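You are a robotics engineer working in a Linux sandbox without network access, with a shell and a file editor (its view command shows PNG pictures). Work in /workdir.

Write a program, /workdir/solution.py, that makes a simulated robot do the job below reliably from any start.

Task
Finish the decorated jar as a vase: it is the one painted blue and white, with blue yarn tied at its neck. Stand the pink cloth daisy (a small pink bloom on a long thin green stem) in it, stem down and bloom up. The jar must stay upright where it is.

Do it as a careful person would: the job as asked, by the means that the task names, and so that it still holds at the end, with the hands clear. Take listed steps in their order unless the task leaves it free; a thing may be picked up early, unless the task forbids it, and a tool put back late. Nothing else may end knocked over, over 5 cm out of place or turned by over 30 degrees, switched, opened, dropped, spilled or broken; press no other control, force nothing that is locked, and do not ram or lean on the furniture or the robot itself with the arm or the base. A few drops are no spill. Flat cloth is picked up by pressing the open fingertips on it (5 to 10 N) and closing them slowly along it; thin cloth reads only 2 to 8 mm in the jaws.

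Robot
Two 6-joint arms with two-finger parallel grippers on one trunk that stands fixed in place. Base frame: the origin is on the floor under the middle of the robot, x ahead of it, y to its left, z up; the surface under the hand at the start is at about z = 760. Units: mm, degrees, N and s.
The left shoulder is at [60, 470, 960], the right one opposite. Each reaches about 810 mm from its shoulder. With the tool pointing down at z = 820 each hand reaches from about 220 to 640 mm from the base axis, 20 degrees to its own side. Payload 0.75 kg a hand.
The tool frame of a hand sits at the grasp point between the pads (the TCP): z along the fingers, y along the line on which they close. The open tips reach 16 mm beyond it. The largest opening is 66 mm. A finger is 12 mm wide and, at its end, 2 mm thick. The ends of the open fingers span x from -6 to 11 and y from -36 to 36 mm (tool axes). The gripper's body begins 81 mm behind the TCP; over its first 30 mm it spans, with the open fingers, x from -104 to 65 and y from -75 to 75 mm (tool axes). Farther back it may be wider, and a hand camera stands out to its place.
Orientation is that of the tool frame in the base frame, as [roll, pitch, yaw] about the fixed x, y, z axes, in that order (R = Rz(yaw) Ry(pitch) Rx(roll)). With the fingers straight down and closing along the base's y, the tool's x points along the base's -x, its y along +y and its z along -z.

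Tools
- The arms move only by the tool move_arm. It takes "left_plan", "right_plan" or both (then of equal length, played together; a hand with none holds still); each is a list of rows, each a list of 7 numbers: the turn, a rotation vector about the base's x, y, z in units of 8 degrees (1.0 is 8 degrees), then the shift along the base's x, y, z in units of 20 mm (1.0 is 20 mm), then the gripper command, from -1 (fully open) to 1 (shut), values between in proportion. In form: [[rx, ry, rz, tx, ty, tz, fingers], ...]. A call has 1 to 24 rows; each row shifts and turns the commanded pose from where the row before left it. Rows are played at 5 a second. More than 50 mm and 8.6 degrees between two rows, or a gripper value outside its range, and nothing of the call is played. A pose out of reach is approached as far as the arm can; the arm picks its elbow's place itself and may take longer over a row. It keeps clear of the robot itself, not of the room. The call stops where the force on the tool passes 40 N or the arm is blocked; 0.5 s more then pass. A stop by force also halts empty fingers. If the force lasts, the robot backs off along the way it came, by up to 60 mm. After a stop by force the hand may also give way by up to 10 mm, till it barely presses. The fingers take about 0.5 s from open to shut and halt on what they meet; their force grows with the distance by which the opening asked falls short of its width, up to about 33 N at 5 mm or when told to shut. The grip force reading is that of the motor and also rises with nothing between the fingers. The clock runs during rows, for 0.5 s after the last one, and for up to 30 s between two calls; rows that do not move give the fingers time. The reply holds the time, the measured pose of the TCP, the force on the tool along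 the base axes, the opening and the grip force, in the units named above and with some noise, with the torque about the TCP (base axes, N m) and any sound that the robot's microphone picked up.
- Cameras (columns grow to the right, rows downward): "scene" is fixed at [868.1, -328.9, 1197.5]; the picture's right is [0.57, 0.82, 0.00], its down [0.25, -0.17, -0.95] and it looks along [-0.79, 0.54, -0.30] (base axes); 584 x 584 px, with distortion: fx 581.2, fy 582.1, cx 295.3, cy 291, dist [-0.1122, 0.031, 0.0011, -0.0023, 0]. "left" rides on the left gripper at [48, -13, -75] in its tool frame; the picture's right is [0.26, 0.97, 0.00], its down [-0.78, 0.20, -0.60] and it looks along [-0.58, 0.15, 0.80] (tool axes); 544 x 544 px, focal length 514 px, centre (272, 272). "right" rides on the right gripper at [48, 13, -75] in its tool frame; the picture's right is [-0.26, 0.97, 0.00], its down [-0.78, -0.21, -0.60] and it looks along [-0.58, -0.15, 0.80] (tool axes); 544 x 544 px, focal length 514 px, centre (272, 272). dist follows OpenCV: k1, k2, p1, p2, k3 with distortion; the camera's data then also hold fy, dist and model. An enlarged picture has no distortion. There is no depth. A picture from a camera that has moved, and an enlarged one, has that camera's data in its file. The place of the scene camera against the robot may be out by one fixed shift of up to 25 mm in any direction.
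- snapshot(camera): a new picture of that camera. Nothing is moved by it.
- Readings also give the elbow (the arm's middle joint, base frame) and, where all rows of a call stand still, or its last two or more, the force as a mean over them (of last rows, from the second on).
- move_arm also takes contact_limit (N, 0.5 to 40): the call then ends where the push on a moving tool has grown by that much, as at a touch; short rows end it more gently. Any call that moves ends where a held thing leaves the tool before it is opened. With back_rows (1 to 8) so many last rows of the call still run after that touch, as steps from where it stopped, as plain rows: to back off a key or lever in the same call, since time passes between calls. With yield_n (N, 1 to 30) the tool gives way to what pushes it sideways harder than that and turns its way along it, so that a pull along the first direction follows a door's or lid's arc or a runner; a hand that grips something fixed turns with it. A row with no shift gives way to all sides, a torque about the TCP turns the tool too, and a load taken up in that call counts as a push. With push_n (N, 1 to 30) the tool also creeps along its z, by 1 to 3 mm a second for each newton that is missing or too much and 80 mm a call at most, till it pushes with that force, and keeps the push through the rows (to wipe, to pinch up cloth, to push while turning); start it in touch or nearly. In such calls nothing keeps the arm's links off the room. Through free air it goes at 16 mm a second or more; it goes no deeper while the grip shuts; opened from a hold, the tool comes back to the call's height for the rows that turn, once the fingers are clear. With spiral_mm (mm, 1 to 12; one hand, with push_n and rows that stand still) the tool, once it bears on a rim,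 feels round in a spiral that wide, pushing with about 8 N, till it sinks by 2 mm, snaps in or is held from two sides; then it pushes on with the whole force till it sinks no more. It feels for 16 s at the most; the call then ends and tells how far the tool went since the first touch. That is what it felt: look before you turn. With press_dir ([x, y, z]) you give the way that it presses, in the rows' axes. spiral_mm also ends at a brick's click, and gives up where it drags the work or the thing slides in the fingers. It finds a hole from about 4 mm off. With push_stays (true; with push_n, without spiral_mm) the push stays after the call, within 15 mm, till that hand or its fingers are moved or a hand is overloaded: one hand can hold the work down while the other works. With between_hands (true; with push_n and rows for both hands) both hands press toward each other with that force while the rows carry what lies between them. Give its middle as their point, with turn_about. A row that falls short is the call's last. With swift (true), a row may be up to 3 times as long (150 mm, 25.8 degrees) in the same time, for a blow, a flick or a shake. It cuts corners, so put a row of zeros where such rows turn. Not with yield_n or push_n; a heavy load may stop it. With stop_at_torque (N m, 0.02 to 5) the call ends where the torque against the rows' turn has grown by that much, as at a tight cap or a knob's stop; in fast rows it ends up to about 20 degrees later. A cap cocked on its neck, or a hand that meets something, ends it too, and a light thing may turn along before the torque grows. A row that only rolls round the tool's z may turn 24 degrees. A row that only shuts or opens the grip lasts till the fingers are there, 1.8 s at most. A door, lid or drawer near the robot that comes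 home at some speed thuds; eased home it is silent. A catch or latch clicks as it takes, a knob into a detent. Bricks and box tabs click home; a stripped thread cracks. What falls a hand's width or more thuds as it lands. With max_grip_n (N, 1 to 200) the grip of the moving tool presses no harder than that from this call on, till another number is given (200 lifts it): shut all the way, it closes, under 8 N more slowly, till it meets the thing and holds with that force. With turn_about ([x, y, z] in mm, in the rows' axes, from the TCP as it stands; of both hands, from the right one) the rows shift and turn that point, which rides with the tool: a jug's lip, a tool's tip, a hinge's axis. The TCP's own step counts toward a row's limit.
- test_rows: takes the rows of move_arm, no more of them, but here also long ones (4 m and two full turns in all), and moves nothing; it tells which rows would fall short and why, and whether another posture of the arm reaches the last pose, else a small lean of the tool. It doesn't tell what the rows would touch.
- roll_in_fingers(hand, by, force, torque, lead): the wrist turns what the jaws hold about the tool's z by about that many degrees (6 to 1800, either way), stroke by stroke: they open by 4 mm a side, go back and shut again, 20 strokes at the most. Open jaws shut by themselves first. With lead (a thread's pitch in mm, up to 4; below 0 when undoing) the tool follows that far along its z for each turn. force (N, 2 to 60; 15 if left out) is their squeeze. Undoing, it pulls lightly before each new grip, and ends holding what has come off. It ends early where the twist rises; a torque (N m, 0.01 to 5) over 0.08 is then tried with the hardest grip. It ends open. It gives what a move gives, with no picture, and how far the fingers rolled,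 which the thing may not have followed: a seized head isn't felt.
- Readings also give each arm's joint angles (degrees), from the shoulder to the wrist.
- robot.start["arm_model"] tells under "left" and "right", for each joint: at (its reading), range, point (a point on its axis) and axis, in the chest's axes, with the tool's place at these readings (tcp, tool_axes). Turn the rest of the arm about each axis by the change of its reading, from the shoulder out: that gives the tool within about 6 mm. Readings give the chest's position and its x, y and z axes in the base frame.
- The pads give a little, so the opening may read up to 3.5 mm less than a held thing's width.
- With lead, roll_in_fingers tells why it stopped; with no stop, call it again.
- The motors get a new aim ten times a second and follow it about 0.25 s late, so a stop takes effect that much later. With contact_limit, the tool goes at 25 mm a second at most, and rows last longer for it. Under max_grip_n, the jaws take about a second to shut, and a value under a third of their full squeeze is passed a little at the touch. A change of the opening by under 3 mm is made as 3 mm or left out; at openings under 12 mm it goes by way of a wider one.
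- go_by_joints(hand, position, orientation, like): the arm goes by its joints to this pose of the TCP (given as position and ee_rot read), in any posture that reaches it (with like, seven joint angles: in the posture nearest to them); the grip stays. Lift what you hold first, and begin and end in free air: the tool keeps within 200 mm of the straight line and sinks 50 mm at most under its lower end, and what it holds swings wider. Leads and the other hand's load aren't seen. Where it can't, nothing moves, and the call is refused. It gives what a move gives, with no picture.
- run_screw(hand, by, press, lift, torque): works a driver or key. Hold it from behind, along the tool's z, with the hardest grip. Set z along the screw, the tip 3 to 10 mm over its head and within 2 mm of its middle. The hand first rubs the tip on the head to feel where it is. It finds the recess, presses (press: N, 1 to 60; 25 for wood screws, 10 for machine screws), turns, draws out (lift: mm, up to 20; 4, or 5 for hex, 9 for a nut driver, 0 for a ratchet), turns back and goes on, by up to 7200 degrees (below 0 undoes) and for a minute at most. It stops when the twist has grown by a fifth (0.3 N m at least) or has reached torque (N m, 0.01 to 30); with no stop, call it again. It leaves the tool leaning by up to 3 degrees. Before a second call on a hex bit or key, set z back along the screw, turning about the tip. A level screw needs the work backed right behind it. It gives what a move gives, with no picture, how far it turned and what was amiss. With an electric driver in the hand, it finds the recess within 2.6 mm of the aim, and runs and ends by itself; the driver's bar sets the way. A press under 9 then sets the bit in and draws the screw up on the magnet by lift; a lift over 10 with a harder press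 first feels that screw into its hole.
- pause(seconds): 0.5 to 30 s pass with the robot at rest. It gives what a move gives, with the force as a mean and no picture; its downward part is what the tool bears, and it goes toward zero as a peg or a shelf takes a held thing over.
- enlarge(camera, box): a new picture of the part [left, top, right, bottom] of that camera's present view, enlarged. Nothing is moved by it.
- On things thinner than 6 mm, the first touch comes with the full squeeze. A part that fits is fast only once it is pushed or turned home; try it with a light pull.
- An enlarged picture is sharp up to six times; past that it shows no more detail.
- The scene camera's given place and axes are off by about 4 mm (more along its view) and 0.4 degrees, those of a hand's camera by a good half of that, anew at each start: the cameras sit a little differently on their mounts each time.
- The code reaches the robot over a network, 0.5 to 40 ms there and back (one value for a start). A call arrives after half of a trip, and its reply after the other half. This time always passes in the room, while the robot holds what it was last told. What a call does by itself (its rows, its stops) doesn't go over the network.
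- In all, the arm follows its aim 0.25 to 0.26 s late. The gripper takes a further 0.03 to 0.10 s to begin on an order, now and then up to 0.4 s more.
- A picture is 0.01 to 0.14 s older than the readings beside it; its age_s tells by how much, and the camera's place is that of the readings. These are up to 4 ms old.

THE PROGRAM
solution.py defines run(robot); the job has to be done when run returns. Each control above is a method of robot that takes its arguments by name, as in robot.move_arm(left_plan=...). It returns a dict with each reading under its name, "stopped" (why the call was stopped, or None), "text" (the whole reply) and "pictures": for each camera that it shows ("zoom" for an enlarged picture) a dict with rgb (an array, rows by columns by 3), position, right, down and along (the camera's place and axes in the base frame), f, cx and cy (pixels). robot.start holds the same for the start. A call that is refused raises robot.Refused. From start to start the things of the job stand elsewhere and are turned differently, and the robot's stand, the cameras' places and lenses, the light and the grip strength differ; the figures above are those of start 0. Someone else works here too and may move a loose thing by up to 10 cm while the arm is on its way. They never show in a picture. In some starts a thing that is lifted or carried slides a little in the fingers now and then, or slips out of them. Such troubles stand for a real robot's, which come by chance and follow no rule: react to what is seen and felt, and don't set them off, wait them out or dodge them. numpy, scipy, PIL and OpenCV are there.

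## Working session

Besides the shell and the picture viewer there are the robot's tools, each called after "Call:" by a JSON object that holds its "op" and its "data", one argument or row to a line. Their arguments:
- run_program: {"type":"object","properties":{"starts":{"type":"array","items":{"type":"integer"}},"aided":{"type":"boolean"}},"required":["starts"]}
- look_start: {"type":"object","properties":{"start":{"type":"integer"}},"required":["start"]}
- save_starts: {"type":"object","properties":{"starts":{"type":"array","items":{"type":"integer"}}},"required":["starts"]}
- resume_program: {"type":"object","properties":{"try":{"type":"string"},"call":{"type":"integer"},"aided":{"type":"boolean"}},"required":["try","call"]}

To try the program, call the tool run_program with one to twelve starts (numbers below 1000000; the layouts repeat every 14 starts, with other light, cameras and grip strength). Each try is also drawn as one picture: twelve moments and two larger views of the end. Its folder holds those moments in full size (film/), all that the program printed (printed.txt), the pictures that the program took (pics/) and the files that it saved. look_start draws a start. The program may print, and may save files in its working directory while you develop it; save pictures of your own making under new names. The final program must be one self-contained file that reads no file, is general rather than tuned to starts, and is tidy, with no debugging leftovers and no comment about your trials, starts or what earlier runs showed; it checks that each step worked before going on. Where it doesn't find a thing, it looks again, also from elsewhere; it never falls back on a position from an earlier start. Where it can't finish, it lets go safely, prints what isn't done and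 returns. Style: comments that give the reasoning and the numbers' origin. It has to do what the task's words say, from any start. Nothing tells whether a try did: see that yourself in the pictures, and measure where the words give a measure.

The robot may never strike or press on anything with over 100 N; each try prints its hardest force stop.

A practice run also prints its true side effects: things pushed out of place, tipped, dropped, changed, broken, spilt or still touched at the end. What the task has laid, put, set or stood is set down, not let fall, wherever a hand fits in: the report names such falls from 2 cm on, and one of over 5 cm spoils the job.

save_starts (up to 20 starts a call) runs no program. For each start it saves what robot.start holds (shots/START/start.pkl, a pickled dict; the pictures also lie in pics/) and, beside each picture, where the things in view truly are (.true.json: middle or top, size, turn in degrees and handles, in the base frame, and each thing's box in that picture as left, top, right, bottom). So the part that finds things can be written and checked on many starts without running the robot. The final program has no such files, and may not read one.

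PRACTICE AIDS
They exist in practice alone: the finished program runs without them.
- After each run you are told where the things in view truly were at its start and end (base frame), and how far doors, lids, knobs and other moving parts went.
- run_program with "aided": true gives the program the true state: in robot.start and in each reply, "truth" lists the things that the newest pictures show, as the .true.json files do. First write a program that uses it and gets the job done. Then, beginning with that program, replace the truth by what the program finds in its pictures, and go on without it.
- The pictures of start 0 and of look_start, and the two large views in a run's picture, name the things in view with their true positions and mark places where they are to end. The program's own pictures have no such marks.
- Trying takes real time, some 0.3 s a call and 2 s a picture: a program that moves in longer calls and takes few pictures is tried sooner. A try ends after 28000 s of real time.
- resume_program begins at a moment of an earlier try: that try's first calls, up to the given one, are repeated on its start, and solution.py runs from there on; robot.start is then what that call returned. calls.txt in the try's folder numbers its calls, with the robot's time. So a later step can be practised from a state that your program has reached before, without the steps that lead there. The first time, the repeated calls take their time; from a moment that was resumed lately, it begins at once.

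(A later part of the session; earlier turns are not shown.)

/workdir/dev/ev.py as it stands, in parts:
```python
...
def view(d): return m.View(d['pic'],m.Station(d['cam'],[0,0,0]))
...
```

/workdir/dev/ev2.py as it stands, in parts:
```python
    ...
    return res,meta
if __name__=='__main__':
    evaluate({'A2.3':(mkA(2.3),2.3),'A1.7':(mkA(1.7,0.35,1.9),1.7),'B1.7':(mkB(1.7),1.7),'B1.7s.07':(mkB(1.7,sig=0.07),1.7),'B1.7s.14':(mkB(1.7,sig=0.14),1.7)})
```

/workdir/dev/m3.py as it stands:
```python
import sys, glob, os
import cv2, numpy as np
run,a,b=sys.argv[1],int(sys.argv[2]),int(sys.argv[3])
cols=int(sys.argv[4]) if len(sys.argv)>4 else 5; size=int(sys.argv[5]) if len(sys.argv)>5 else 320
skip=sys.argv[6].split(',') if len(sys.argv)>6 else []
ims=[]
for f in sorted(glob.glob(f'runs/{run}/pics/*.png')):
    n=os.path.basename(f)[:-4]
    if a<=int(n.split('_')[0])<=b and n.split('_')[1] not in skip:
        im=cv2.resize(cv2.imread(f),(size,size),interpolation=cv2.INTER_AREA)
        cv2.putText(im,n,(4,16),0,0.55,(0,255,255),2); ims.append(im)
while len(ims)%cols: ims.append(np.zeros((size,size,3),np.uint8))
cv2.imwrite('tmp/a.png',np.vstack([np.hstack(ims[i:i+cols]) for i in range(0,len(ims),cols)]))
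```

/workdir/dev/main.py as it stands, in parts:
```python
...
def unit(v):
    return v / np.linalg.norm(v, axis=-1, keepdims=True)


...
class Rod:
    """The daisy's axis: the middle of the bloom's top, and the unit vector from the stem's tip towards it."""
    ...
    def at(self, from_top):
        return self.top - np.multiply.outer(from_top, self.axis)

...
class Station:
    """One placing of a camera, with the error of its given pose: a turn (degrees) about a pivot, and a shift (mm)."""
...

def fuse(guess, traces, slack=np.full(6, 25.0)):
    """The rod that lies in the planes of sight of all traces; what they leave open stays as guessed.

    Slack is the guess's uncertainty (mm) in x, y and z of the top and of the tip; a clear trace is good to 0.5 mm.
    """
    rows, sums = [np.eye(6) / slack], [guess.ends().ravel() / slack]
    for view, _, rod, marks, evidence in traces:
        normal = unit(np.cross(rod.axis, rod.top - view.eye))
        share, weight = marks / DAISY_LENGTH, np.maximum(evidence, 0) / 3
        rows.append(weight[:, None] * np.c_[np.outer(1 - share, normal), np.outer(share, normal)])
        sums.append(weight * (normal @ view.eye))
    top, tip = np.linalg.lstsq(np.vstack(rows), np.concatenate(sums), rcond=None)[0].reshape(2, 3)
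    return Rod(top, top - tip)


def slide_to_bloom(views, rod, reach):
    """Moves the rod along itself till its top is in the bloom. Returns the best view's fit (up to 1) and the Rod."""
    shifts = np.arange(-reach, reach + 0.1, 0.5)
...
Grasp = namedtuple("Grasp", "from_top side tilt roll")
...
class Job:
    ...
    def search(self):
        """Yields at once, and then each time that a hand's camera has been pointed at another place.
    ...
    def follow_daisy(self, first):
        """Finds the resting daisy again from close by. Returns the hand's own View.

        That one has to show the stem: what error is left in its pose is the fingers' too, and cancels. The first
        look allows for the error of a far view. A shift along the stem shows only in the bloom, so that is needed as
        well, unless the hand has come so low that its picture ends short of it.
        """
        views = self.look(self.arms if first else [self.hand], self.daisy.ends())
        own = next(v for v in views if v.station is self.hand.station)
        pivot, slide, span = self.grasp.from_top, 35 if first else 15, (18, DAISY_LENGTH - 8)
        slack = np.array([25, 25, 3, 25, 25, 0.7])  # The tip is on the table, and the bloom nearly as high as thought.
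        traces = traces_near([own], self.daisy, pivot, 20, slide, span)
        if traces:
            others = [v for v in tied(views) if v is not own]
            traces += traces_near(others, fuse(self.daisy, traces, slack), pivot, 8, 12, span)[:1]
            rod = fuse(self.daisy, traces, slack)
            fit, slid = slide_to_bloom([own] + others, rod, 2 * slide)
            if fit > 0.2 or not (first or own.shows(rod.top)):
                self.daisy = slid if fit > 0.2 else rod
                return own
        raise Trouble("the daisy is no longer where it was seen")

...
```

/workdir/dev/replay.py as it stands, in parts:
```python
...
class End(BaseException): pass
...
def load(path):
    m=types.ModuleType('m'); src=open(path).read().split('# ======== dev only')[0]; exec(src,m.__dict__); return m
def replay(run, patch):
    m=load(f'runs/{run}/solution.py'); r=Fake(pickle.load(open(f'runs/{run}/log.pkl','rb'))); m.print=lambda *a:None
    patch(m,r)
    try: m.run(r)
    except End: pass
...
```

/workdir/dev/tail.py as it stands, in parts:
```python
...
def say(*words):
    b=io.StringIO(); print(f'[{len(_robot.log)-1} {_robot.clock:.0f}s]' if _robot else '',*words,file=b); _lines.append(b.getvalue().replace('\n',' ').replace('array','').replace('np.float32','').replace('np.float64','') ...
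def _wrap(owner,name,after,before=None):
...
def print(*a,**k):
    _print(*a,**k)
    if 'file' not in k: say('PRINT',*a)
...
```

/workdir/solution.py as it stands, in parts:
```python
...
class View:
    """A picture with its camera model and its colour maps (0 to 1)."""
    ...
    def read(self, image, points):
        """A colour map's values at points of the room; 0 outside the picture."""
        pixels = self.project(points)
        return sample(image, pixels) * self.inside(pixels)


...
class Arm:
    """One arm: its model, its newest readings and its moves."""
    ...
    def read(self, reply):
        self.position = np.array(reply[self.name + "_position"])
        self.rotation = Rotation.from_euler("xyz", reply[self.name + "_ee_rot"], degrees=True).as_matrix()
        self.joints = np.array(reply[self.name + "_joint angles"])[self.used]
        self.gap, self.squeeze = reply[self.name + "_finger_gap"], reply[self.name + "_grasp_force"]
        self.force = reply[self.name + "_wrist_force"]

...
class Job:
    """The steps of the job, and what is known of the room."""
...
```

View /workdir/runs/053_start719/film.png

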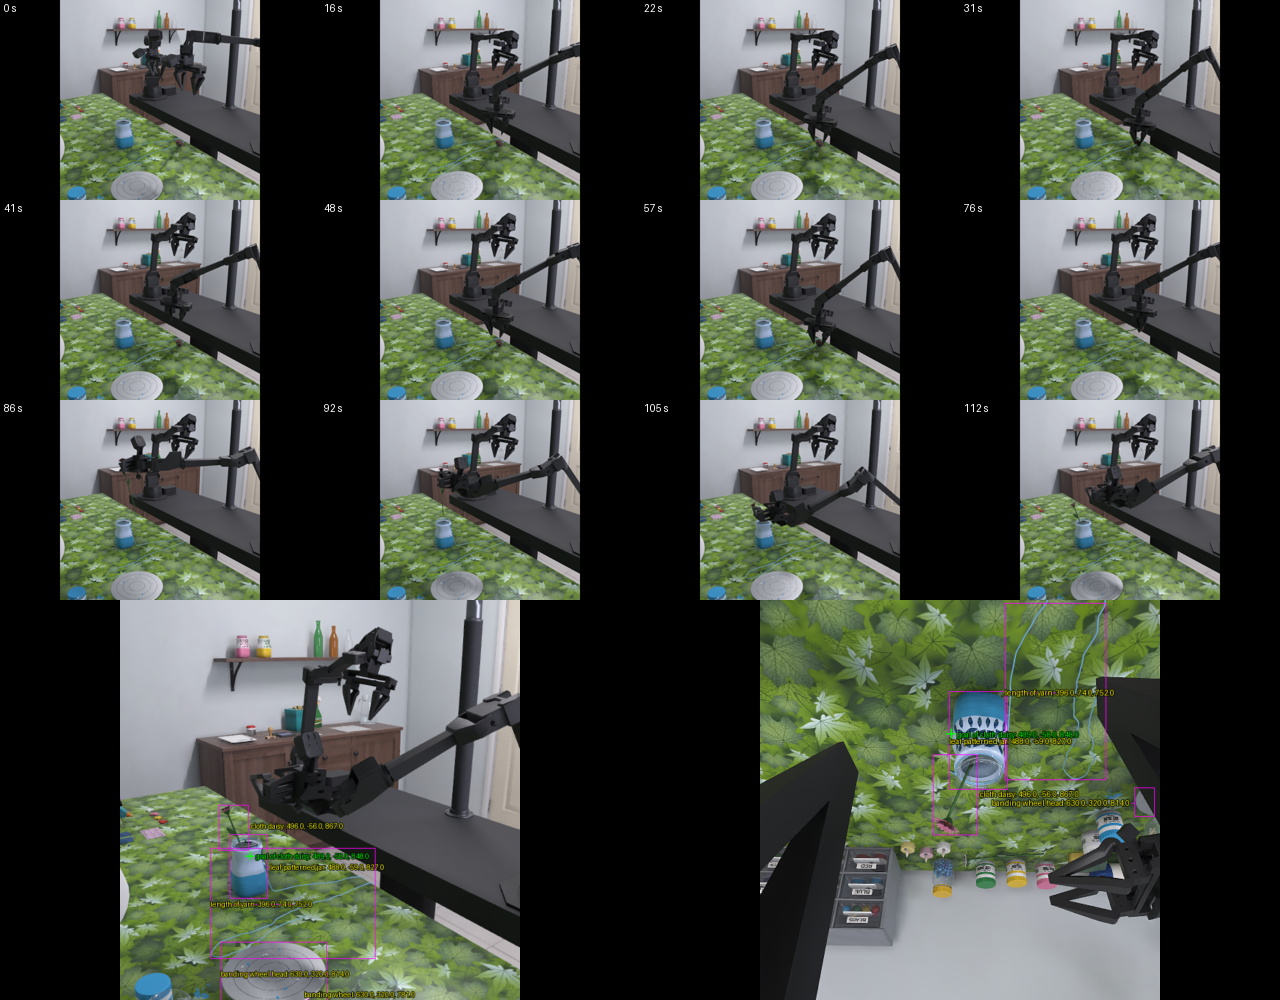

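```bash
cd /workdir && python3 dev/m3.py 053_start719 12 82 5 380 right; ls runs/053_start719/pics | head -70 | tr '\n' ' '; sed -n 80,110p runs/053_start719/say.txt | cut -c1-200
```

```text
000_left.json 000_left.png 000_right.json 000_right.png 000_scene.json 000_scene.png 002_scene.json 002_scene.png 003_left.json 003_left.png 004_right.json 004_right.png 005_zoom.json 005_zoom.png 006_zoom.json 006_zoom.png 007_zoom.json 007_zoom.png 008_zoom.json 008_zoom.png 015_scene.json 015_scene.png 016_left.json 016_left.png 017_right.json 017_right.png 018_zoom.json 018_zoom.png 023_scene.json 023_scene.png 024_left.json 024_left.png 025_zoom.json 025_zoom.png 029_scene.json 029_scene.png 030_left.json 030_left.png 031_zoom.json 031_zoom.png 039_scene.json 039_scene.png 040_left.json 040_left.png 041_right.json 041_right.png 042_zoom.json 042_zoom.png 043_zoom.json 043_zoom.png 044_zoom.json 044_zoom.png 045_zoom.json 045_zoom.png 046_zoom.json 046_zoom.png 047_zoom.json 047_zoom.png 048_zoom.json 048_zoom.png 053_scene.json 053_scene.png 054_left.json 054_left.png 055_right.json 055_right.png 056_zoom.json 056_zoom.png 057_zoom.json 057_zoom.png [78 57s]     traces ['s'] [('s', 181, 189)] spread 0 
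[78 57s]     bloom 0.64 slid -6.9 
[78 57s]   lying moved [-1.4 -0.7 -0.9] height [7.1 0.5] 
[82 61s]     settle left [ 1.4 -1.1  3.1] calls 4 
[83 63s] fingers 0.4 gap 20.0 at [290.7 113.4 791.3] 
[86 66s]     settle left [-0.3  0.8  0.2] calls 3 
[87 73s] fingers 1.0 gap 0.0 at [291.3 112.4 776.3] 
[92 76s] look [('s', 626, ([-0.1, -0.1, -0.2,  0.4,  3.7, -5.8])), ('l', 24, ([-0.2,  0.2,  0. , -0.2, -0.2, -0. ]))] jar [484.8 -47.5 760. ] 
[92 76s]     bloom 0.0 slid 0.0 
[93 76s] holds True gap 0.0 calls 1 
[96 78s] look [('s', 626, ([-0.1, -0.1, -0.2,  0.4,  3.7, -5.8])), ('r', 266, ([-1. ,  3. , -3.4,  2. , -5.8, -3.2]))] jar [484.2 -46.5 760. ] 
[99 85s] holds True gap 0.0 calls 1 
[104 86s] look [('s', 626, ([-0.1, -0.1, -0.2,  0.4,  3.7, -5.8])), ('r', 266, ([-1. ,  3. , -3.4,  2. , -5.8, -3.2]))] jar [484.1 -46.7 760. ] 
[104 86s]     traces ['s', 'r'] [('r', 155, 160), ('s', 113, 160)] spread 62 
[104 86s]     bloom 0.36 slid -8.2 
[104 86s]   held tip [-18.3  83.  215.9] moved [[  3.3  21.6  -1.7]  [-20.9  85.9  11.2]] tilt 19.9 swing 19 rimgap 14 
[106 90s]     settle left [-1.  -0.4 -0.5] calls 2 
[107 90s] holds True gap 0.0 calls 1 
[112 92s] look [('s', 626, ([-0.1, -0.1, -0.2,  0.4,  3.7, -5.8])), ('r', 266, ([-1. ,  3. , -3.4,  2. , -5.8, -3.2]))] jar [484.4 -46.6 760. ] 
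[112 92s]     traces ['s', 'r'] [('r', 128, 160), ('s', 102, 160)] spread 63 
[112 92s]     bloom 0.55 slid 2.2 
[112 92s]   held tip [  0.4   2.5 162.6] moved [[ 1.9 -1.8  2.2]  [ 0.7  3.2  2.2]] tilt 1.2 swing 20 rimgap 13 
[113 94s]     settle left [ 0.1  0.1 -0.7] calls 1 
[114 94s] holds True gap 0.0 calls 1 
[119 96s] look [('s', 626, ([-0.1, -0.1, -0.2,  0.4,  3.7, -5.8])), ('r', 266, ([-1. ,  3. , -3.4,  2. , -5.8, -3.2]))] jar [484.2 -46.7 760. ] 
[119 96s]     traces ['s', 'r'] [('r', 132, 144), ('s', 76, 144)] spread 62 
[119 96s]     bloom 0.6 slid 0.2 
[119 96s]   held tip [  0.8   1.1 111. ] moved [[1.2 0.3 0.2]  [0.1 0.3 0.2]] tilt 0.3 swing 20 rimgap 13 
[120 98s]     settle left [ 1.6 -1.3 -0.6] calls 1 
[121 98s] holds True gap 0.0 calls 1 
[126 99s] look [('s', 626, ([-0.1, -0.1, -0.2,  0.4,  3.7, -5.8])), ('r', 266, ([-1. ,  3. , -3.4,  2. , -5.8, -3.2]))] jar [484.4 -46.6 760. ] 
```

View /workdir/tmp/a.png

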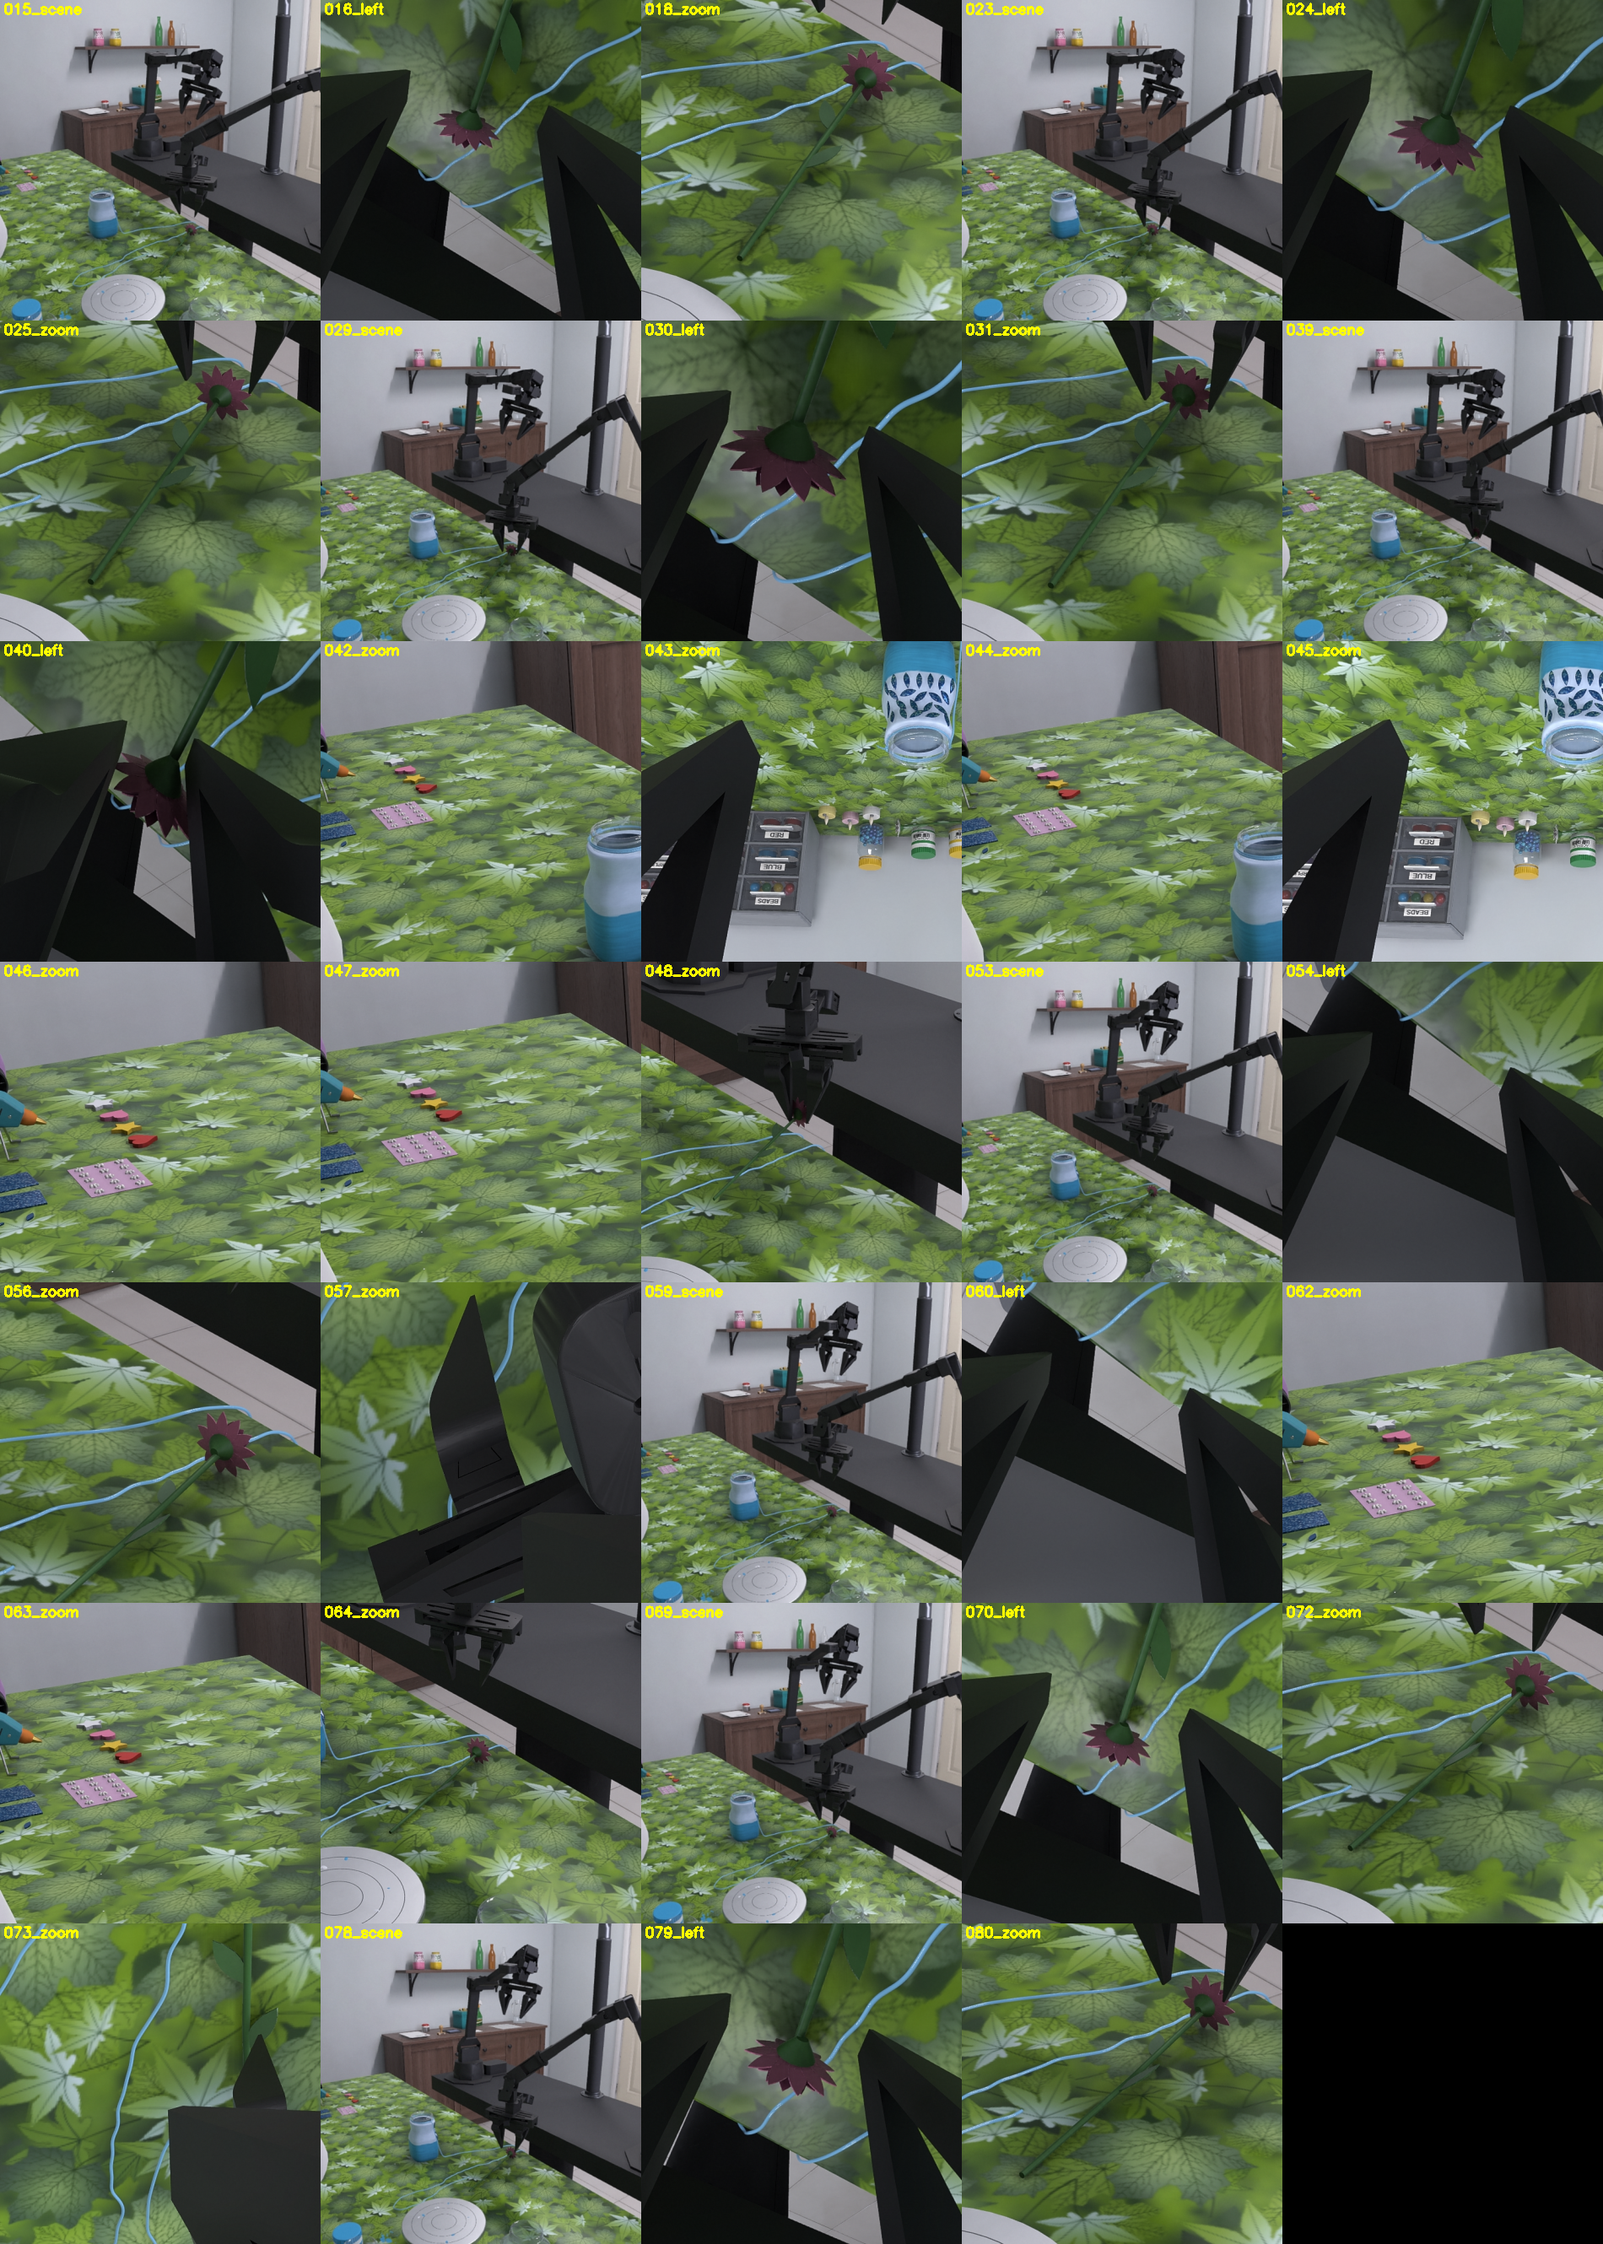

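```bash
cd /workdir && cat > dev/e_height.py <<'EOF'
import glob,re,sys,collections,numpy as np
by=collections.defaultdict(list)
for f in sorted(glob.glob('runs/*/say.txt')):
    run=int(f[5:8]); st=int(re.search(r'start(\d+)',f).group(1))
    if run<int(sys.argv[1]): continue
    h=None; g=None; m_=None
    for l in open(f):
        if ' plan (' in l and '(32,' not in l: break
        if 'HOOK' in l or 'hook' in l: break
        k=re.search(r"\('l', (\d+)",l) if ' look ' in l else None
        if k: m_=int(k.group(1))
        k=re.search(r'height \[\s*([-\d.]+)',l)
        if k: h=float(k.group(1))
        if 'fingers 0.4' in l:
            if h is not None: by[st%14].append((h,f[5:-8],m_))
            break
for k in sorted(by):
    hs=np.array([x[0] for x in by[k]]); print(k,len(hs),'mean',hs.mean().round(1),'sd',hs.std().round(1),sorted(hs))
    print('     ',[x for x in by[k] if abs(x[0]-np.median(hs))>4])
EOF
python3 dev/e_height.py 20 | sed 's/np.float64//g; s/[()]//g'; cat dev/replay.py
```

```text
0 9 mean 16.6 sd 1.9 [11.8, 16.0, 16.1, 16.3, 17.1, 17.4, 17.8, 18.1, 18.6]
      [11.8, '024_start14', 95]
1 10 mean 15.5 sd 1.9 [13.4, 13.5, 14.4, 14.6, 14.8, 15.0, 15.4, 16.0, 17.2, 20.3]
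      [20.3, '053_start715', 180]
2 18 mean 16.9 sd 1.4 [15.6, 15.6, 15.6, 15.7, 15.8, 16.1, 16.2, 16.3, 16.5, 16.6, 16.7, 16.9, 17.1, 17.2, 17.2, 19.7, 19.9, 20.2]
      []
3 10 mean 14.5 sd 1.3 [12.8, 13.1, 13.5, 13.9, 13.9, 14.2, 14.7, 15.8, 16.6, 16.7]
      []
4 9 mean 15.2 sd 0.6 [14.1, 14.8, 14.9, 14.9, 15.2, 15.3, 15.5, 15.8, 16.1]
      []
5 10 mean 13.7 sd 4.3 [5.1, 5.7, 14.5, 14.8, 14.9, 15.3, 15.9, 16.0, 16.5, 18.1]
      [5.1, '025_start33', 49, 5.7, '053_start719', 29]
6 21 mean 17.1 sd 1.4 [14.1, 15.0, 15.1, 15.4, 16.1, 16.7, 17.0, 17.1, 17.2, 17.2, 17.5, 17.6, 17.7, 17.7, 17.7, 17.9, 17.9, 18.0, 18.1, 18.2, 20.8]
      []
7 11 mean 16.9 sd 1.5 [13.9, 15.4, 15.5, 16.4, 16.7, 17.3, 17.4, 17.7, 18.1, 18.5, 19.3]
      []
8 11 mean 14.8 sd 1.2 [12.9, 13.4, 13.7, 13.8, 15.0, 15.0, 15.1, 15.3, 15.8, 16.1, 17.2]
      []
9 9 mean 16.4 sd 1.9 [14.8, 15.0, 15.2, 15.2, 15.3, 15.4, 17.2, 19.0, 20.4]
      [20.4, '051_start9', 259]
10 7 mean 14.4 sd 1.1 [12.7, 13.3, 14.0, 14.4, 14.5, 15.1, 16.5]
      []
11 8 mean 14.2 sd 1.4 [12.3, 13.0, 13.7, 13.8, 14.3, 14.4, 14.5, 17.3]
      []
12 6 mean 4.0 sd 2.1 [0.3, 1.8, 4.8, 4.9, 5.8, 6.1]
      [0.3, '021_start320', 16]
13 7 mean 16.8 sd 1.5 [13.8, 16.6, 16.6, 16.7, 17.2, 17.2, 19.2]
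      []
import pickle, types, sys, numpy as np
np.set_printoptions(precision=1, suppress=True, linewidth=200)
class End(BaseException): pass
class Fake:
    class Refused(Exception): pass
    def __init__(s, log): s.log=log; s.i=0; s.start=log[0][2]
    def __getattr__(s,name):
        def f(**kw):
            s.i+=1
            if s.i>=len(s.log) or s.log[s.i][0]!=name: raise End()
            return s.log[s.i][2]
        return f
def load(path):
    m=types.ModuleType('m'); src=open(path).read().split('# ======== dev only')[0]; exec(src,m.__dict__); return m
def replay(run, patch):
    m=load(f'runs/{run}/solution.py'); r=Fake(pickle.load(open(f'runs/{run}/log.pkl','rb'))); m.print=lambda *a:None
    patch(m,r)
    try: m.run(r)
    except End: pass
def looks(m, run):
    """Yields (index, job, views, tag) for each look in a log, with module m's vision."""
    log=pickle.load(open(f'runs/{run}/log.pkl','rb')); r=Fake(log); job=m.Job(r); views=[]; inlook=False
    for i,(name,kw,out,tag) in enumerate(log):
        if i==0: continue
        if name in('snapshot','enlarge'):
            if inlook:
                r.i=i-1; views.append(job.take(kw['camera'],kw.get('box'))); last=tag
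            continue
        if views: yield i-1,job,views,last
        views=[]; inlook=name=='pause'
        for arm in job.arms:
            if name=='pause' or arm.name+'_plan' in kw: arm.read(out)
            if arm.name+'_plan' in kw: arm.moved=True
    if views: yield len(log)-1,job,views,last
```

```bash
cd /workdir && nproc && cat > dev/c_follow.py <<'EOF'
# capture the close looks of the first pick of each run
import sys,glob,pickle,os,re,numpy as np
sys.path.insert(0,'dev')
import replay
from multiprocessing import Pool
def one(run):
    out=f'tmp/follow/{run}.pkl'
    if os.path.exists(out): return
    cap=dict(looks=[],run=run)
    def patch(m,r):
        vi=m.View.__init__
        def init(s,picture,station): vi(s,picture,station); s.picture=picture
        m.View.__init__=init
        lk=m.Job.look; last=[]
        def look(s,*a,**k):
            o=lk(s,*a,**k); last[:]=[(v.picture,v.station.name,v.station.pivot.copy(),np.array(v.station.error),v.station.matches) for v in o]; return o
        m.Job.look=look
        fd=m.Job.follow_daisy
        def follow(s,first):
            if first: cap['looks']=[]; cap['daisy']=(s.daisy.top,s.daisy.axis); cap['grasp']=tuple(s.grasp); cap['hand']=s.hand.name
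            o=fd(s,first=first); cap['looks'].append((list(last),(s.daisy.top,s.daisy.axis))); return o
        m.Job.follow_daisy=follow
        def fingers(s,g,**k): raise replay.End()
        m.Arm.fingers=fingers
    try: replay.replay(run,patch)
    except Exception as e: print(run,'ERR',repr(e)); return
    if len(cap['looks'])>=3: pickle.dump(cap,open(out,'wb'))
    else: print(run,'short',len(cap['looks']))
if __name__=='__main__':
    os.makedirs('tmp/follow',exist_ok=True)
    runs=[f[5:-8] for f in sorted(glob.glob('runs/*/log.pkl')) if int(f[5:8])>=int(sys.argv[1]) and 'HOOK' not in open(f[:-7]+'solution.py').read().replace('#HOOK','') and '# hook' not in open(f[:-7]+'solution.py').read()]
    print(len(runs))
    with Pool(4) as p: p.map(one,runs,1)
EOF
time OMP_NUM_THREADS=1 python3 dev/c_follow.py 20; ls tmp/follow | wc -l; du -sh tmp/follow
```

```text
2
81
81
512M	tmp/follow
real	3m38.501s
user	6m54.112s
sys	0m15.645s
```

```bash
cd /workdir && cat > dev/e_follow.py <<'EOF'
import sys,glob,pickle,re,collections,numpy as np,types
sys.path.insert(0,'dev')
from replay import load
np.set_printoptions(precision=1,suppress=True,linewidth=220)
m=load(sys.argv[1]); sel=sys.argv[2] if len(sys.argv)>2 else ''
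by=collections.defaultdict(list)
for f in sorted(glob.glob('tmp/follow/*.pkl')):
    if not re.search(sel,f): continue
    cap=pickle.load(open(f,'rb')); st=int(re.search(r'start(\d+)',f).group(1))
    job=m.Job.__new__(m.Job); job.daisy=m.Rod(*cap['daisy']); job.grasp=m.Grasp(*cap['grasp'][:4]); job.arms=[]; job.hand=types.SimpleNamespace()
    hs=[job.daisy.at(32)[2]-760]; ok=True
    for k,(pics,old) in enumerate(cap['looks']):
        views=[]
        for pic,name,pivot,error,matches in pics:
            s=m.Station(name,pivot,error); s.matches=matches; views.append(m.View(pic,s))
            if name==cap['hand']: job.hand.station=s
        job.look=lambda *a:views
        try: own=job.follow_daisy(first=k==0)
        except m.Trouble: ok=False; print(f,'TROUBLE',k); break
        hs.append(job.daisy.at(32)[2]-760)
    if not ok: continue
    old=m.Rod(*old); d=job.daisy.at(32)-old.at(32)
    fit,slid=m.slide_to_bloom([own],job.daisy,20)
    by[st%14].append((hs[-1],old.at(32)[2]-760,(slid.top-job.daisy.top)@slid.axis,cap['run'],np.array(hs)))
    if sel: print(cap['run'],np.array(hs),'old',round(old.at(32)[2]-760,1),'moved',d,'own slide',round(by[st%14][-1][2],1))
allh=[];alls=[]
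for k in sorted(by):
    a=np.array([x[:3] for x in by[k]]); print(k,'new',np.sort(a[:,0]),'old',np.sort(a[:,1]),'own slide',np.sort(a[:,2]))
    if k!=12: allh.append(a)
a=np.vstack(allh); print('new',a[:,0].mean().round(2),a[:,0].std().round(2),'old',a[:,1].mean().round(2),a[:,1].std().round(2),'own slide',a[:,2].mean().round(2),a[:,2].std().round(2))
EOF
time python3 dev/e_follow.py dev/main.py
```

```text
0 new [16.1 16.3 17.1 17.4] old [16.1 16.3 17.1 17.4] own slide [0.2 0.8 0.9 1.1]
1 new [14.8 15.  15.4 20.3] old [14.8 15.  15.4 20.3] own slide [-0.1  0.8  1.3  2. ]
2 new [15.6 15.6 15.6 16.1 16.2 16.3 16.6 16.9 17.1 17.2 17.2 19.7 20.2] old [15.6 15.6 15.6 16.1 16.2 16.3 16.6 16.9 17.1 17.2 17.2 19.7 20.2] own slide [-1.7 -1.3 -1.2 -0.8 -0.7 -0.7 -0.6 -0.3 -0.1 -0.1 -0.   0.1  1.1]
3 new [12.8 13.5 15.8 16.6] old [12.8 13.5 15.8 16.6] own slide [-0.3 -0.1  0.8  3.7]
4 new [14.8 14.9 15.2 15.5] old [14.8 14.9 15.2 15.5] own slide [-0.5  0.2  1.   2.3]
5 new [ 5.7 14.5 14.8 18.1] old [ 5.7 14.5 14.8 18.1] own slide [-5.8 -0.1  1.3  1.3]
6 new [14.1 15.  15.1 15.4 16.1 16.7 17.  17.2 17.2 17.6 17.7 17.7 17.9 17.9 18.  18.1 18.2 20.8] old [14.1 15.  15.1 15.4 16.1 16.7 17.  17.2 17.2 17.6 17.7 17.7 17.9 17.9 18.  18.1 18.2 20.8] own slide [-2.1 -0.1 -0.   0.1  0.3  0.3  0.3  0.3  0.4  0.6  0.9  0.9  1.2  1.5  1.8  2.4  2.6  3.6]
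7 new [13.9 15.4 17.7 18.1 18.5] old [13.9 15.4 17.7 18.1 18.5] own slide [-0.2 -0.   0.   1.2  5.9]
8 new [13.4 15.  15.8 16.1 17.2] old [13.4 15.  15.8 16.1 17.2] own slide [-0.3 -0.3  0.9  1.1  1.9]
9 new [14.8 15.  15.2 15.4] old [14.8 15.  15.2 15.4] own slide [-0.3 -0.2  0.7  0.8]
10 new [13.3 14.  14.5 15.1] old [13.3 14.  14.5 15.1] own slide [-1.8 -0.1  1.5  1.6]
11 new [12.3 14.3 14.4 17.3] old [12.3 14.3 14.4 17.3] own slide [-2.2 -0.1 -0.   0.5]
12 new [0.3 1.8 4.8 5.8] old [0.3 1.8 4.8 5.8] own slide [-0.2  0.7  1.   1.6]
13 new [16.6 16.6 17.2 19.2] old [16.6 16.6 17.2 19.2] own slide [-0.8 -0.6 -0.6  1. ]
new 16.1 2.09 old 16.1 2.09 own slide 0.38 1.46
real	0m9.670s
user	0m9.324s
sys	0m0.452s
```

```bash
cd /workdir && grep -h -m1 "^# hook" runs/0{2,3,4}*/solution.py | sort | uniq -c; for r in $(ls runs | cut -c1-3 | sort -u); do d=$(ls -d runs/${r}_* | head -1); echo $r $(ls -d runs/${r}_* | wc -l) $(test -f $d/log.pkl && echo log) $(grep -c "def follow_daisy" $d/solution.py) $(grep -m1 "^# hook" $d/solution.py | cut -c1-40); done 2>/dev/null | sed -n 12,40p
```

```text
     12 # hook: force odd grasps, chosen by the start's readings
      3 # hook: pretend once, after the first carry, that the elbow is at its stop
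     12 # hook: the belief is shifted along the stem, as if the daisy had been moved that way
     24 # hook: the daisy is dropped on purpose at some point of the first carry, to test the recovery
     12 # hook: the first pinch is made to miss; after each lift, the far cameras' verdict on the hold is printed beside the truth
013 6 log 1 # hook: the first stands() call is refus
014 8 log 1
015 11 log 1
016 12 log 1
017 12 log 1
018 6 log 1 # hook: the daisy is "not seen" in the f
019 8 log 1 # hook: the arm that would be chosen fir
020 12 log 1
021 12 log 1
022 12 log 1 # hook: the daisy is dropped on purpose
023 3 log 1 # hook: pretend once, after the first ca
024 12 log 1 # hook: the daisy is dropped on purpose
025 12 log 1 # hook: the first pinch is made to miss;
026 12 log 1
027 8 log 1
028 12 1
029 1 log 1
030 1 0
031 1 0
032 1 0
033 12 log 1 # hook: the belief is shifted along the
034 12 log 1 # hook: force odd grasps, chosen by the
035 12 1
036 12 1
037 1 0
038 1 0
039 1 0
040 1 0
041 1 0
```

```bash
cd /workdir && python3 - <<'EOF'
s=open('dev/c_follow.py').read()
a=s.index("    runs=[f[5:-8]"); b=s.index("    print(len(runs))")
s=s[:a]+"    runs=[f[5:-8] for f in sorted(glob.glob('runs/*/log.pkl')) if int(f[5:8]) in eval(sys.argv[1])]\n"+s[b:]
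s=s.replace("Pool(4)","Pool(2)")
open('dev/c_follow.py','w').write(s)
EOF
time OMP_NUM_THREADS=1 OPENBLAS_NUM_THREADS=1 python3 dev/c_follow.py "(14,15,16,17,22,23,24,25)"; ls tmp/follow | wc -l
```

```text
82
163
real	3m18.748s
user	6m12.669s
sys	0m17.241s
```

```bash
cd /workdir && python3 - <<'EOF'
s=open('dev/main.py').read()
s=s.replace('''def fuse(guess, traces, slack=np.full(6, 25.0)):''','''def fuse(guess, traces, slack=np.full(6, 25.0), reach=0):''')
s=s.replace('''        sums.append(weight * (normal @ view.eye))
''','''        sums.append(weight * (normal @ view.eye))
        if reach:
            fit, slid = slide_to_bloom([view], rod, reach)
            across = unit(np.cross(normal, slid.top - view.eye)) * (fit > 0.2) / SIG
            rows.append(np.r_[across, 0, 0, 0])
            sums.append([across @ view.eye])
''')
s=s.replace("            rod = fuse(self.daisy, traces, slack)\n","            rod = fuse(self.daisy, traces, slack, 2 * slide)\n")
for w in (0.5,1.0): open(f'tmp/m_{w}.py','w').write(s.replace('SIG',str(w)))
EOF
for w in 0.5 1.0; do echo == $w; python3 dev/e_follow.py tmp/m_$w.py | sed 's/own slide \[.*//' ; done; python3 dev/e_follow.py tmp/m_0.5.py "start(719|33|5|19|47|75|705|89)\.pkl"
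```

```text
== 0.5
0 new [12.5 13.9 15.1 15.2 15.3 17.3 17.6 18.  18.4] old [11.8 16.1 16.2 16.3 16.3 17.1 17.4 17.8 18.1] 
1 new [14.5 14.6 16.2 16.8 16.8 17.1 17.2 18.6 18.7 18.8] old [13.4 14.4 14.6 14.7 14.8 15.  15.4 16.  17.2 20.3] 
2 new [14.  15.4 15.5 15.7 15.7 15.9 15.9 16.  16.  16.4 17.  17.4 18.3 18.3 18.4 18.4 18.5 18.6 18.6 18.8 19.1 19.3 19.6 20.2 20.4] old [14.  14.6 14.6 15.5 15.6 15.6 15.6 15.8 16.1 16.2 16.3 16.5 16.5 16.6 16.7 16.8 16.9 17.1 17.2 17.2 18.6 19.5 19.7 19.9 20.2] 
3 new [12.8 13.7 14.6 15.  15.5 15.8 16.1 16.6 16.8] old [12.8 13.5 13.9 14.7 14.8 15.8 16.6 16.7 16.8] 
4 new [13.8 13.9 15.1 16.8 17.2 17.2 17.4 17.6 18.1 18.3] old [14.1 14.8 14.9 15.2 15.5 15.8 15.9 16.1 16.7 17. ] 
5 new [14.2 14.4 14.8 15.2 15.5 15.9 16.5 16.8 18.2] old [ 5.1  5.7 14.5 14.8 14.9 16.  16.4 18.1 19.3] 
6 new [12.7 14.  15.2 15.9 16.2 16.3 16.5 17.1 17.1 17.2 17.2 17.3 17.5 18.  18.3 18.3 18.5 19.4 19.4 19.4 19.5 19.7] old [14.1 15.  15.1 15.2 15.4 16.1 16.7 17.  17.1 17.1 17.2 17.2 17.5 17.6 17.7 17.7 17.9 17.9 18.  18.1 18.2 20.8] 
7 new [15.1 15.1 15.1 15.2 16.3 17.6 18.3 18.4 18.5 18.9] old [13.9 15.4 16.4 17.1 17.4 17.7 18.1 18.5 19.1 19.3] 
8 new [14.8 16.2 16.3 16.4 17.2 17.3 17.9 18.3 18.4 18.8] old [12.9 13.4 13.8 15.  15.  15.3 15.8 16.1 17.2 18.7] 
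9 new [13.8 14.7 14.8 15.4 16.2 16.5 18.  18.1] old [13.2 14.5 14.8 15.  15.2 15.2 15.4 19. ] 
10 new [15.3 16.3 16.8 16.9 17.  19.1] old [12.7 13.3 14.  14.1 14.5 15.1] 
11 new [12.4 12.8 13.8 15.6 16.4 17.2 17.7 17.8] old [12.3 13.7 13.8 14.3 14.4 14.5 16.6 17.3] 
12 new [-1.6 -0.5 -0.2 -0.2  0.6  1.4  1.7  2.3  2.5  3.2  3.3  3.4  3.5  3.6  3.6  3.7  3.8  3.8  8.9] old [-0.6 -0.5  0.3  0.3  0.3  0.3  1.   1.1  1.8  2.2  3.   3.   4.2  4.8  4.9  4.9  5.8  7.9 17.5] 
13 new [13.6 14.4 15.6 15.8 16.4 16.9 16.9 17.7] old [13.8 14.2 16.6 16.6 16.7 17.2 17.2 19.2] 
new 16.63 1.75 old 15.93 2.16 own slide -0.0 0.7
== 1.0
tmp/follow/024_start14.pkl TROUBLE 1
0 new [12.5 15.5 16.  17.2 17.2 17.6 18.1 18.5] old [16.1 16.2 16.3 16.3 17.1 17.4 17.8 18.1] 
1 new [14.7 14.8 15.6 16.2 16.3 16.7 17.  17.2 18.7 19.8] old [13.4 14.4 14.6 14.7 14.8 15.  15.4 16.  17.2 20.3] 
2 new [14.3 15.3 15.4 15.5 15.5 15.9 15.9 16.  16.2 16.3 16.7 17.1 17.4 18.  18.2 18.2 18.3 18.4 18.5 19.1 19.2 19.3 19.6 19.6 20.4] old [14.  14.6 14.6 15.5 15.6 15.6 15.6 15.8 16.1 16.2 16.3 16.5 16.5 16.6 16.7 16.8 16.9 17.1 17.2 17.2 18.6 19.5 19.7 19.9 20.2] 
3 new [13.8 14.4 15.1 15.3 15.5 15.6 16.  16.3 16.4] old [12.8 13.5 13.9 14.7 14.8 15.8 16.6 16.7 16.8] 
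4 new [14.  14.4 14.9 16.3 16.9 17.1 17.3 17.5 17.9 18.1] old [14.1 14.8 14.9 15.2 15.5 15.8 15.9 16.1 16.7 17. ] 
5 new [12.3 12.4 14.6 15.2 15.8 16.1 16.9 17.1 17.1] old [ 5.1  5.7 14.5 14.8 14.9 16.  16.4 18.1 19.3] 
6 new [14.7 15.7 15.7 15.8 16.  16.8 16.9 17.2 17.2 17.3 17.4 17.4 17.6 17.7 17.8 18.1 18.1 18.2 19.  19.4 19.4 19.6] old [14.1 15.  15.1 15.2 15.4 16.1 16.7 17.  17.1 17.1 17.2 17.2 17.5 17.6 17.7 17.7 17.9 17.9 18.  18.1 18.2 20.8] 
7 new [15.2 16.  16.3 16.7 16.7 17.6 17.8 18.3 18.3 18.6] old [13.9 15.4 16.4 17.1 17.4 17.7 18.1 18.5 19.1 19.3] 
8 new [15.  15.2 15.4 15.8 17.1 17.1 17.1 17.2 18.3 19.1] old [12.9 13.4 13.8 15.  15.  15.3 15.8 16.1 17.2 18.7] 
9 new [15.  15.  15.2 15.3 16.5 17.4 17.8 18. ] old [13.2 14.5 14.8 15.  15.2 15.2 15.4 19. ] 
10 new [14.9 15.3 15.3 15.8 16.5 18.9] old [12.7 13.3 14.  14.1 14.5 15.1] 
11 new [12.4 12.8 14.2 15.1 15.5 16.1 17.6 17.9] old [12.3 13.7 13.8 14.3 14.4 14.5 16.6 17.3] 
12 new [-1.3 -0.2  0.4  0.4  1.   1.1  1.7  2.   2.1  2.3  2.4  2.5  2.9  3.3  3.9  4.2  4.3  4.5  6.6] old [-0.6 -0.5  0.3  0.3  0.3  0.3  1.   1.1  1.8  2.2  3.   3.   4.2  4.8  4.9  4.9  5.8  7.9 17.5] 
13 new [13.4 13.6 16.2 16.3 16.6 16.7 17.2 17.4] old [13.8 14.2 16.6 16.6 16.7 17.2 17.2 19.2] 
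new 16.59 1.64 old 15.96 2.14 own slide 0.08 0.8
015_start75 [16.7 15.7 15.4 16.5] old 16.4 moved [ 0.4 -0.7  0.1] own slide 0.2
017_start89 [17.1 16.3 17.  16.8] old 19.3 moved [-2.1 -2.4 -2.5] own slide -0.1
022_start5 [16.9 15.7 15.7 15.2] old 16.0 moved [-0.9 -0.7 -0.8] own slide 0.2
024_start19 [16.9 16.2 15.3 15.5] old 14.9 moved [0.3 0.7 0.6] own slide -0.3
025_start33 [16.8 19.5 18.7 17.6 15.6 14.2] old 5.1 moved [10.   8.3  9.1] own slide -1.0
052_start705 [17.6 18.2 17.7 18.2] old 14.5 moved [1.5 0.9 3.7] own slide -0.6
053_start719 [16.8 17.8 17.5 15.9] old 5.7 moved [ 9.8  8.9 10.2] own slide -0.4
5 new [14.2 15.2 15.5 15.9 16.5 16.8 18.2] old [ 5.1  5.7 14.5 14.9 16.  16.4 19.3] own slide [-1.  -0.6 -0.4 -0.3 -0.1  0.2  0.2]
new 16.04 1.17 old 13.14 5.08 own slide -0.3 0.41
```

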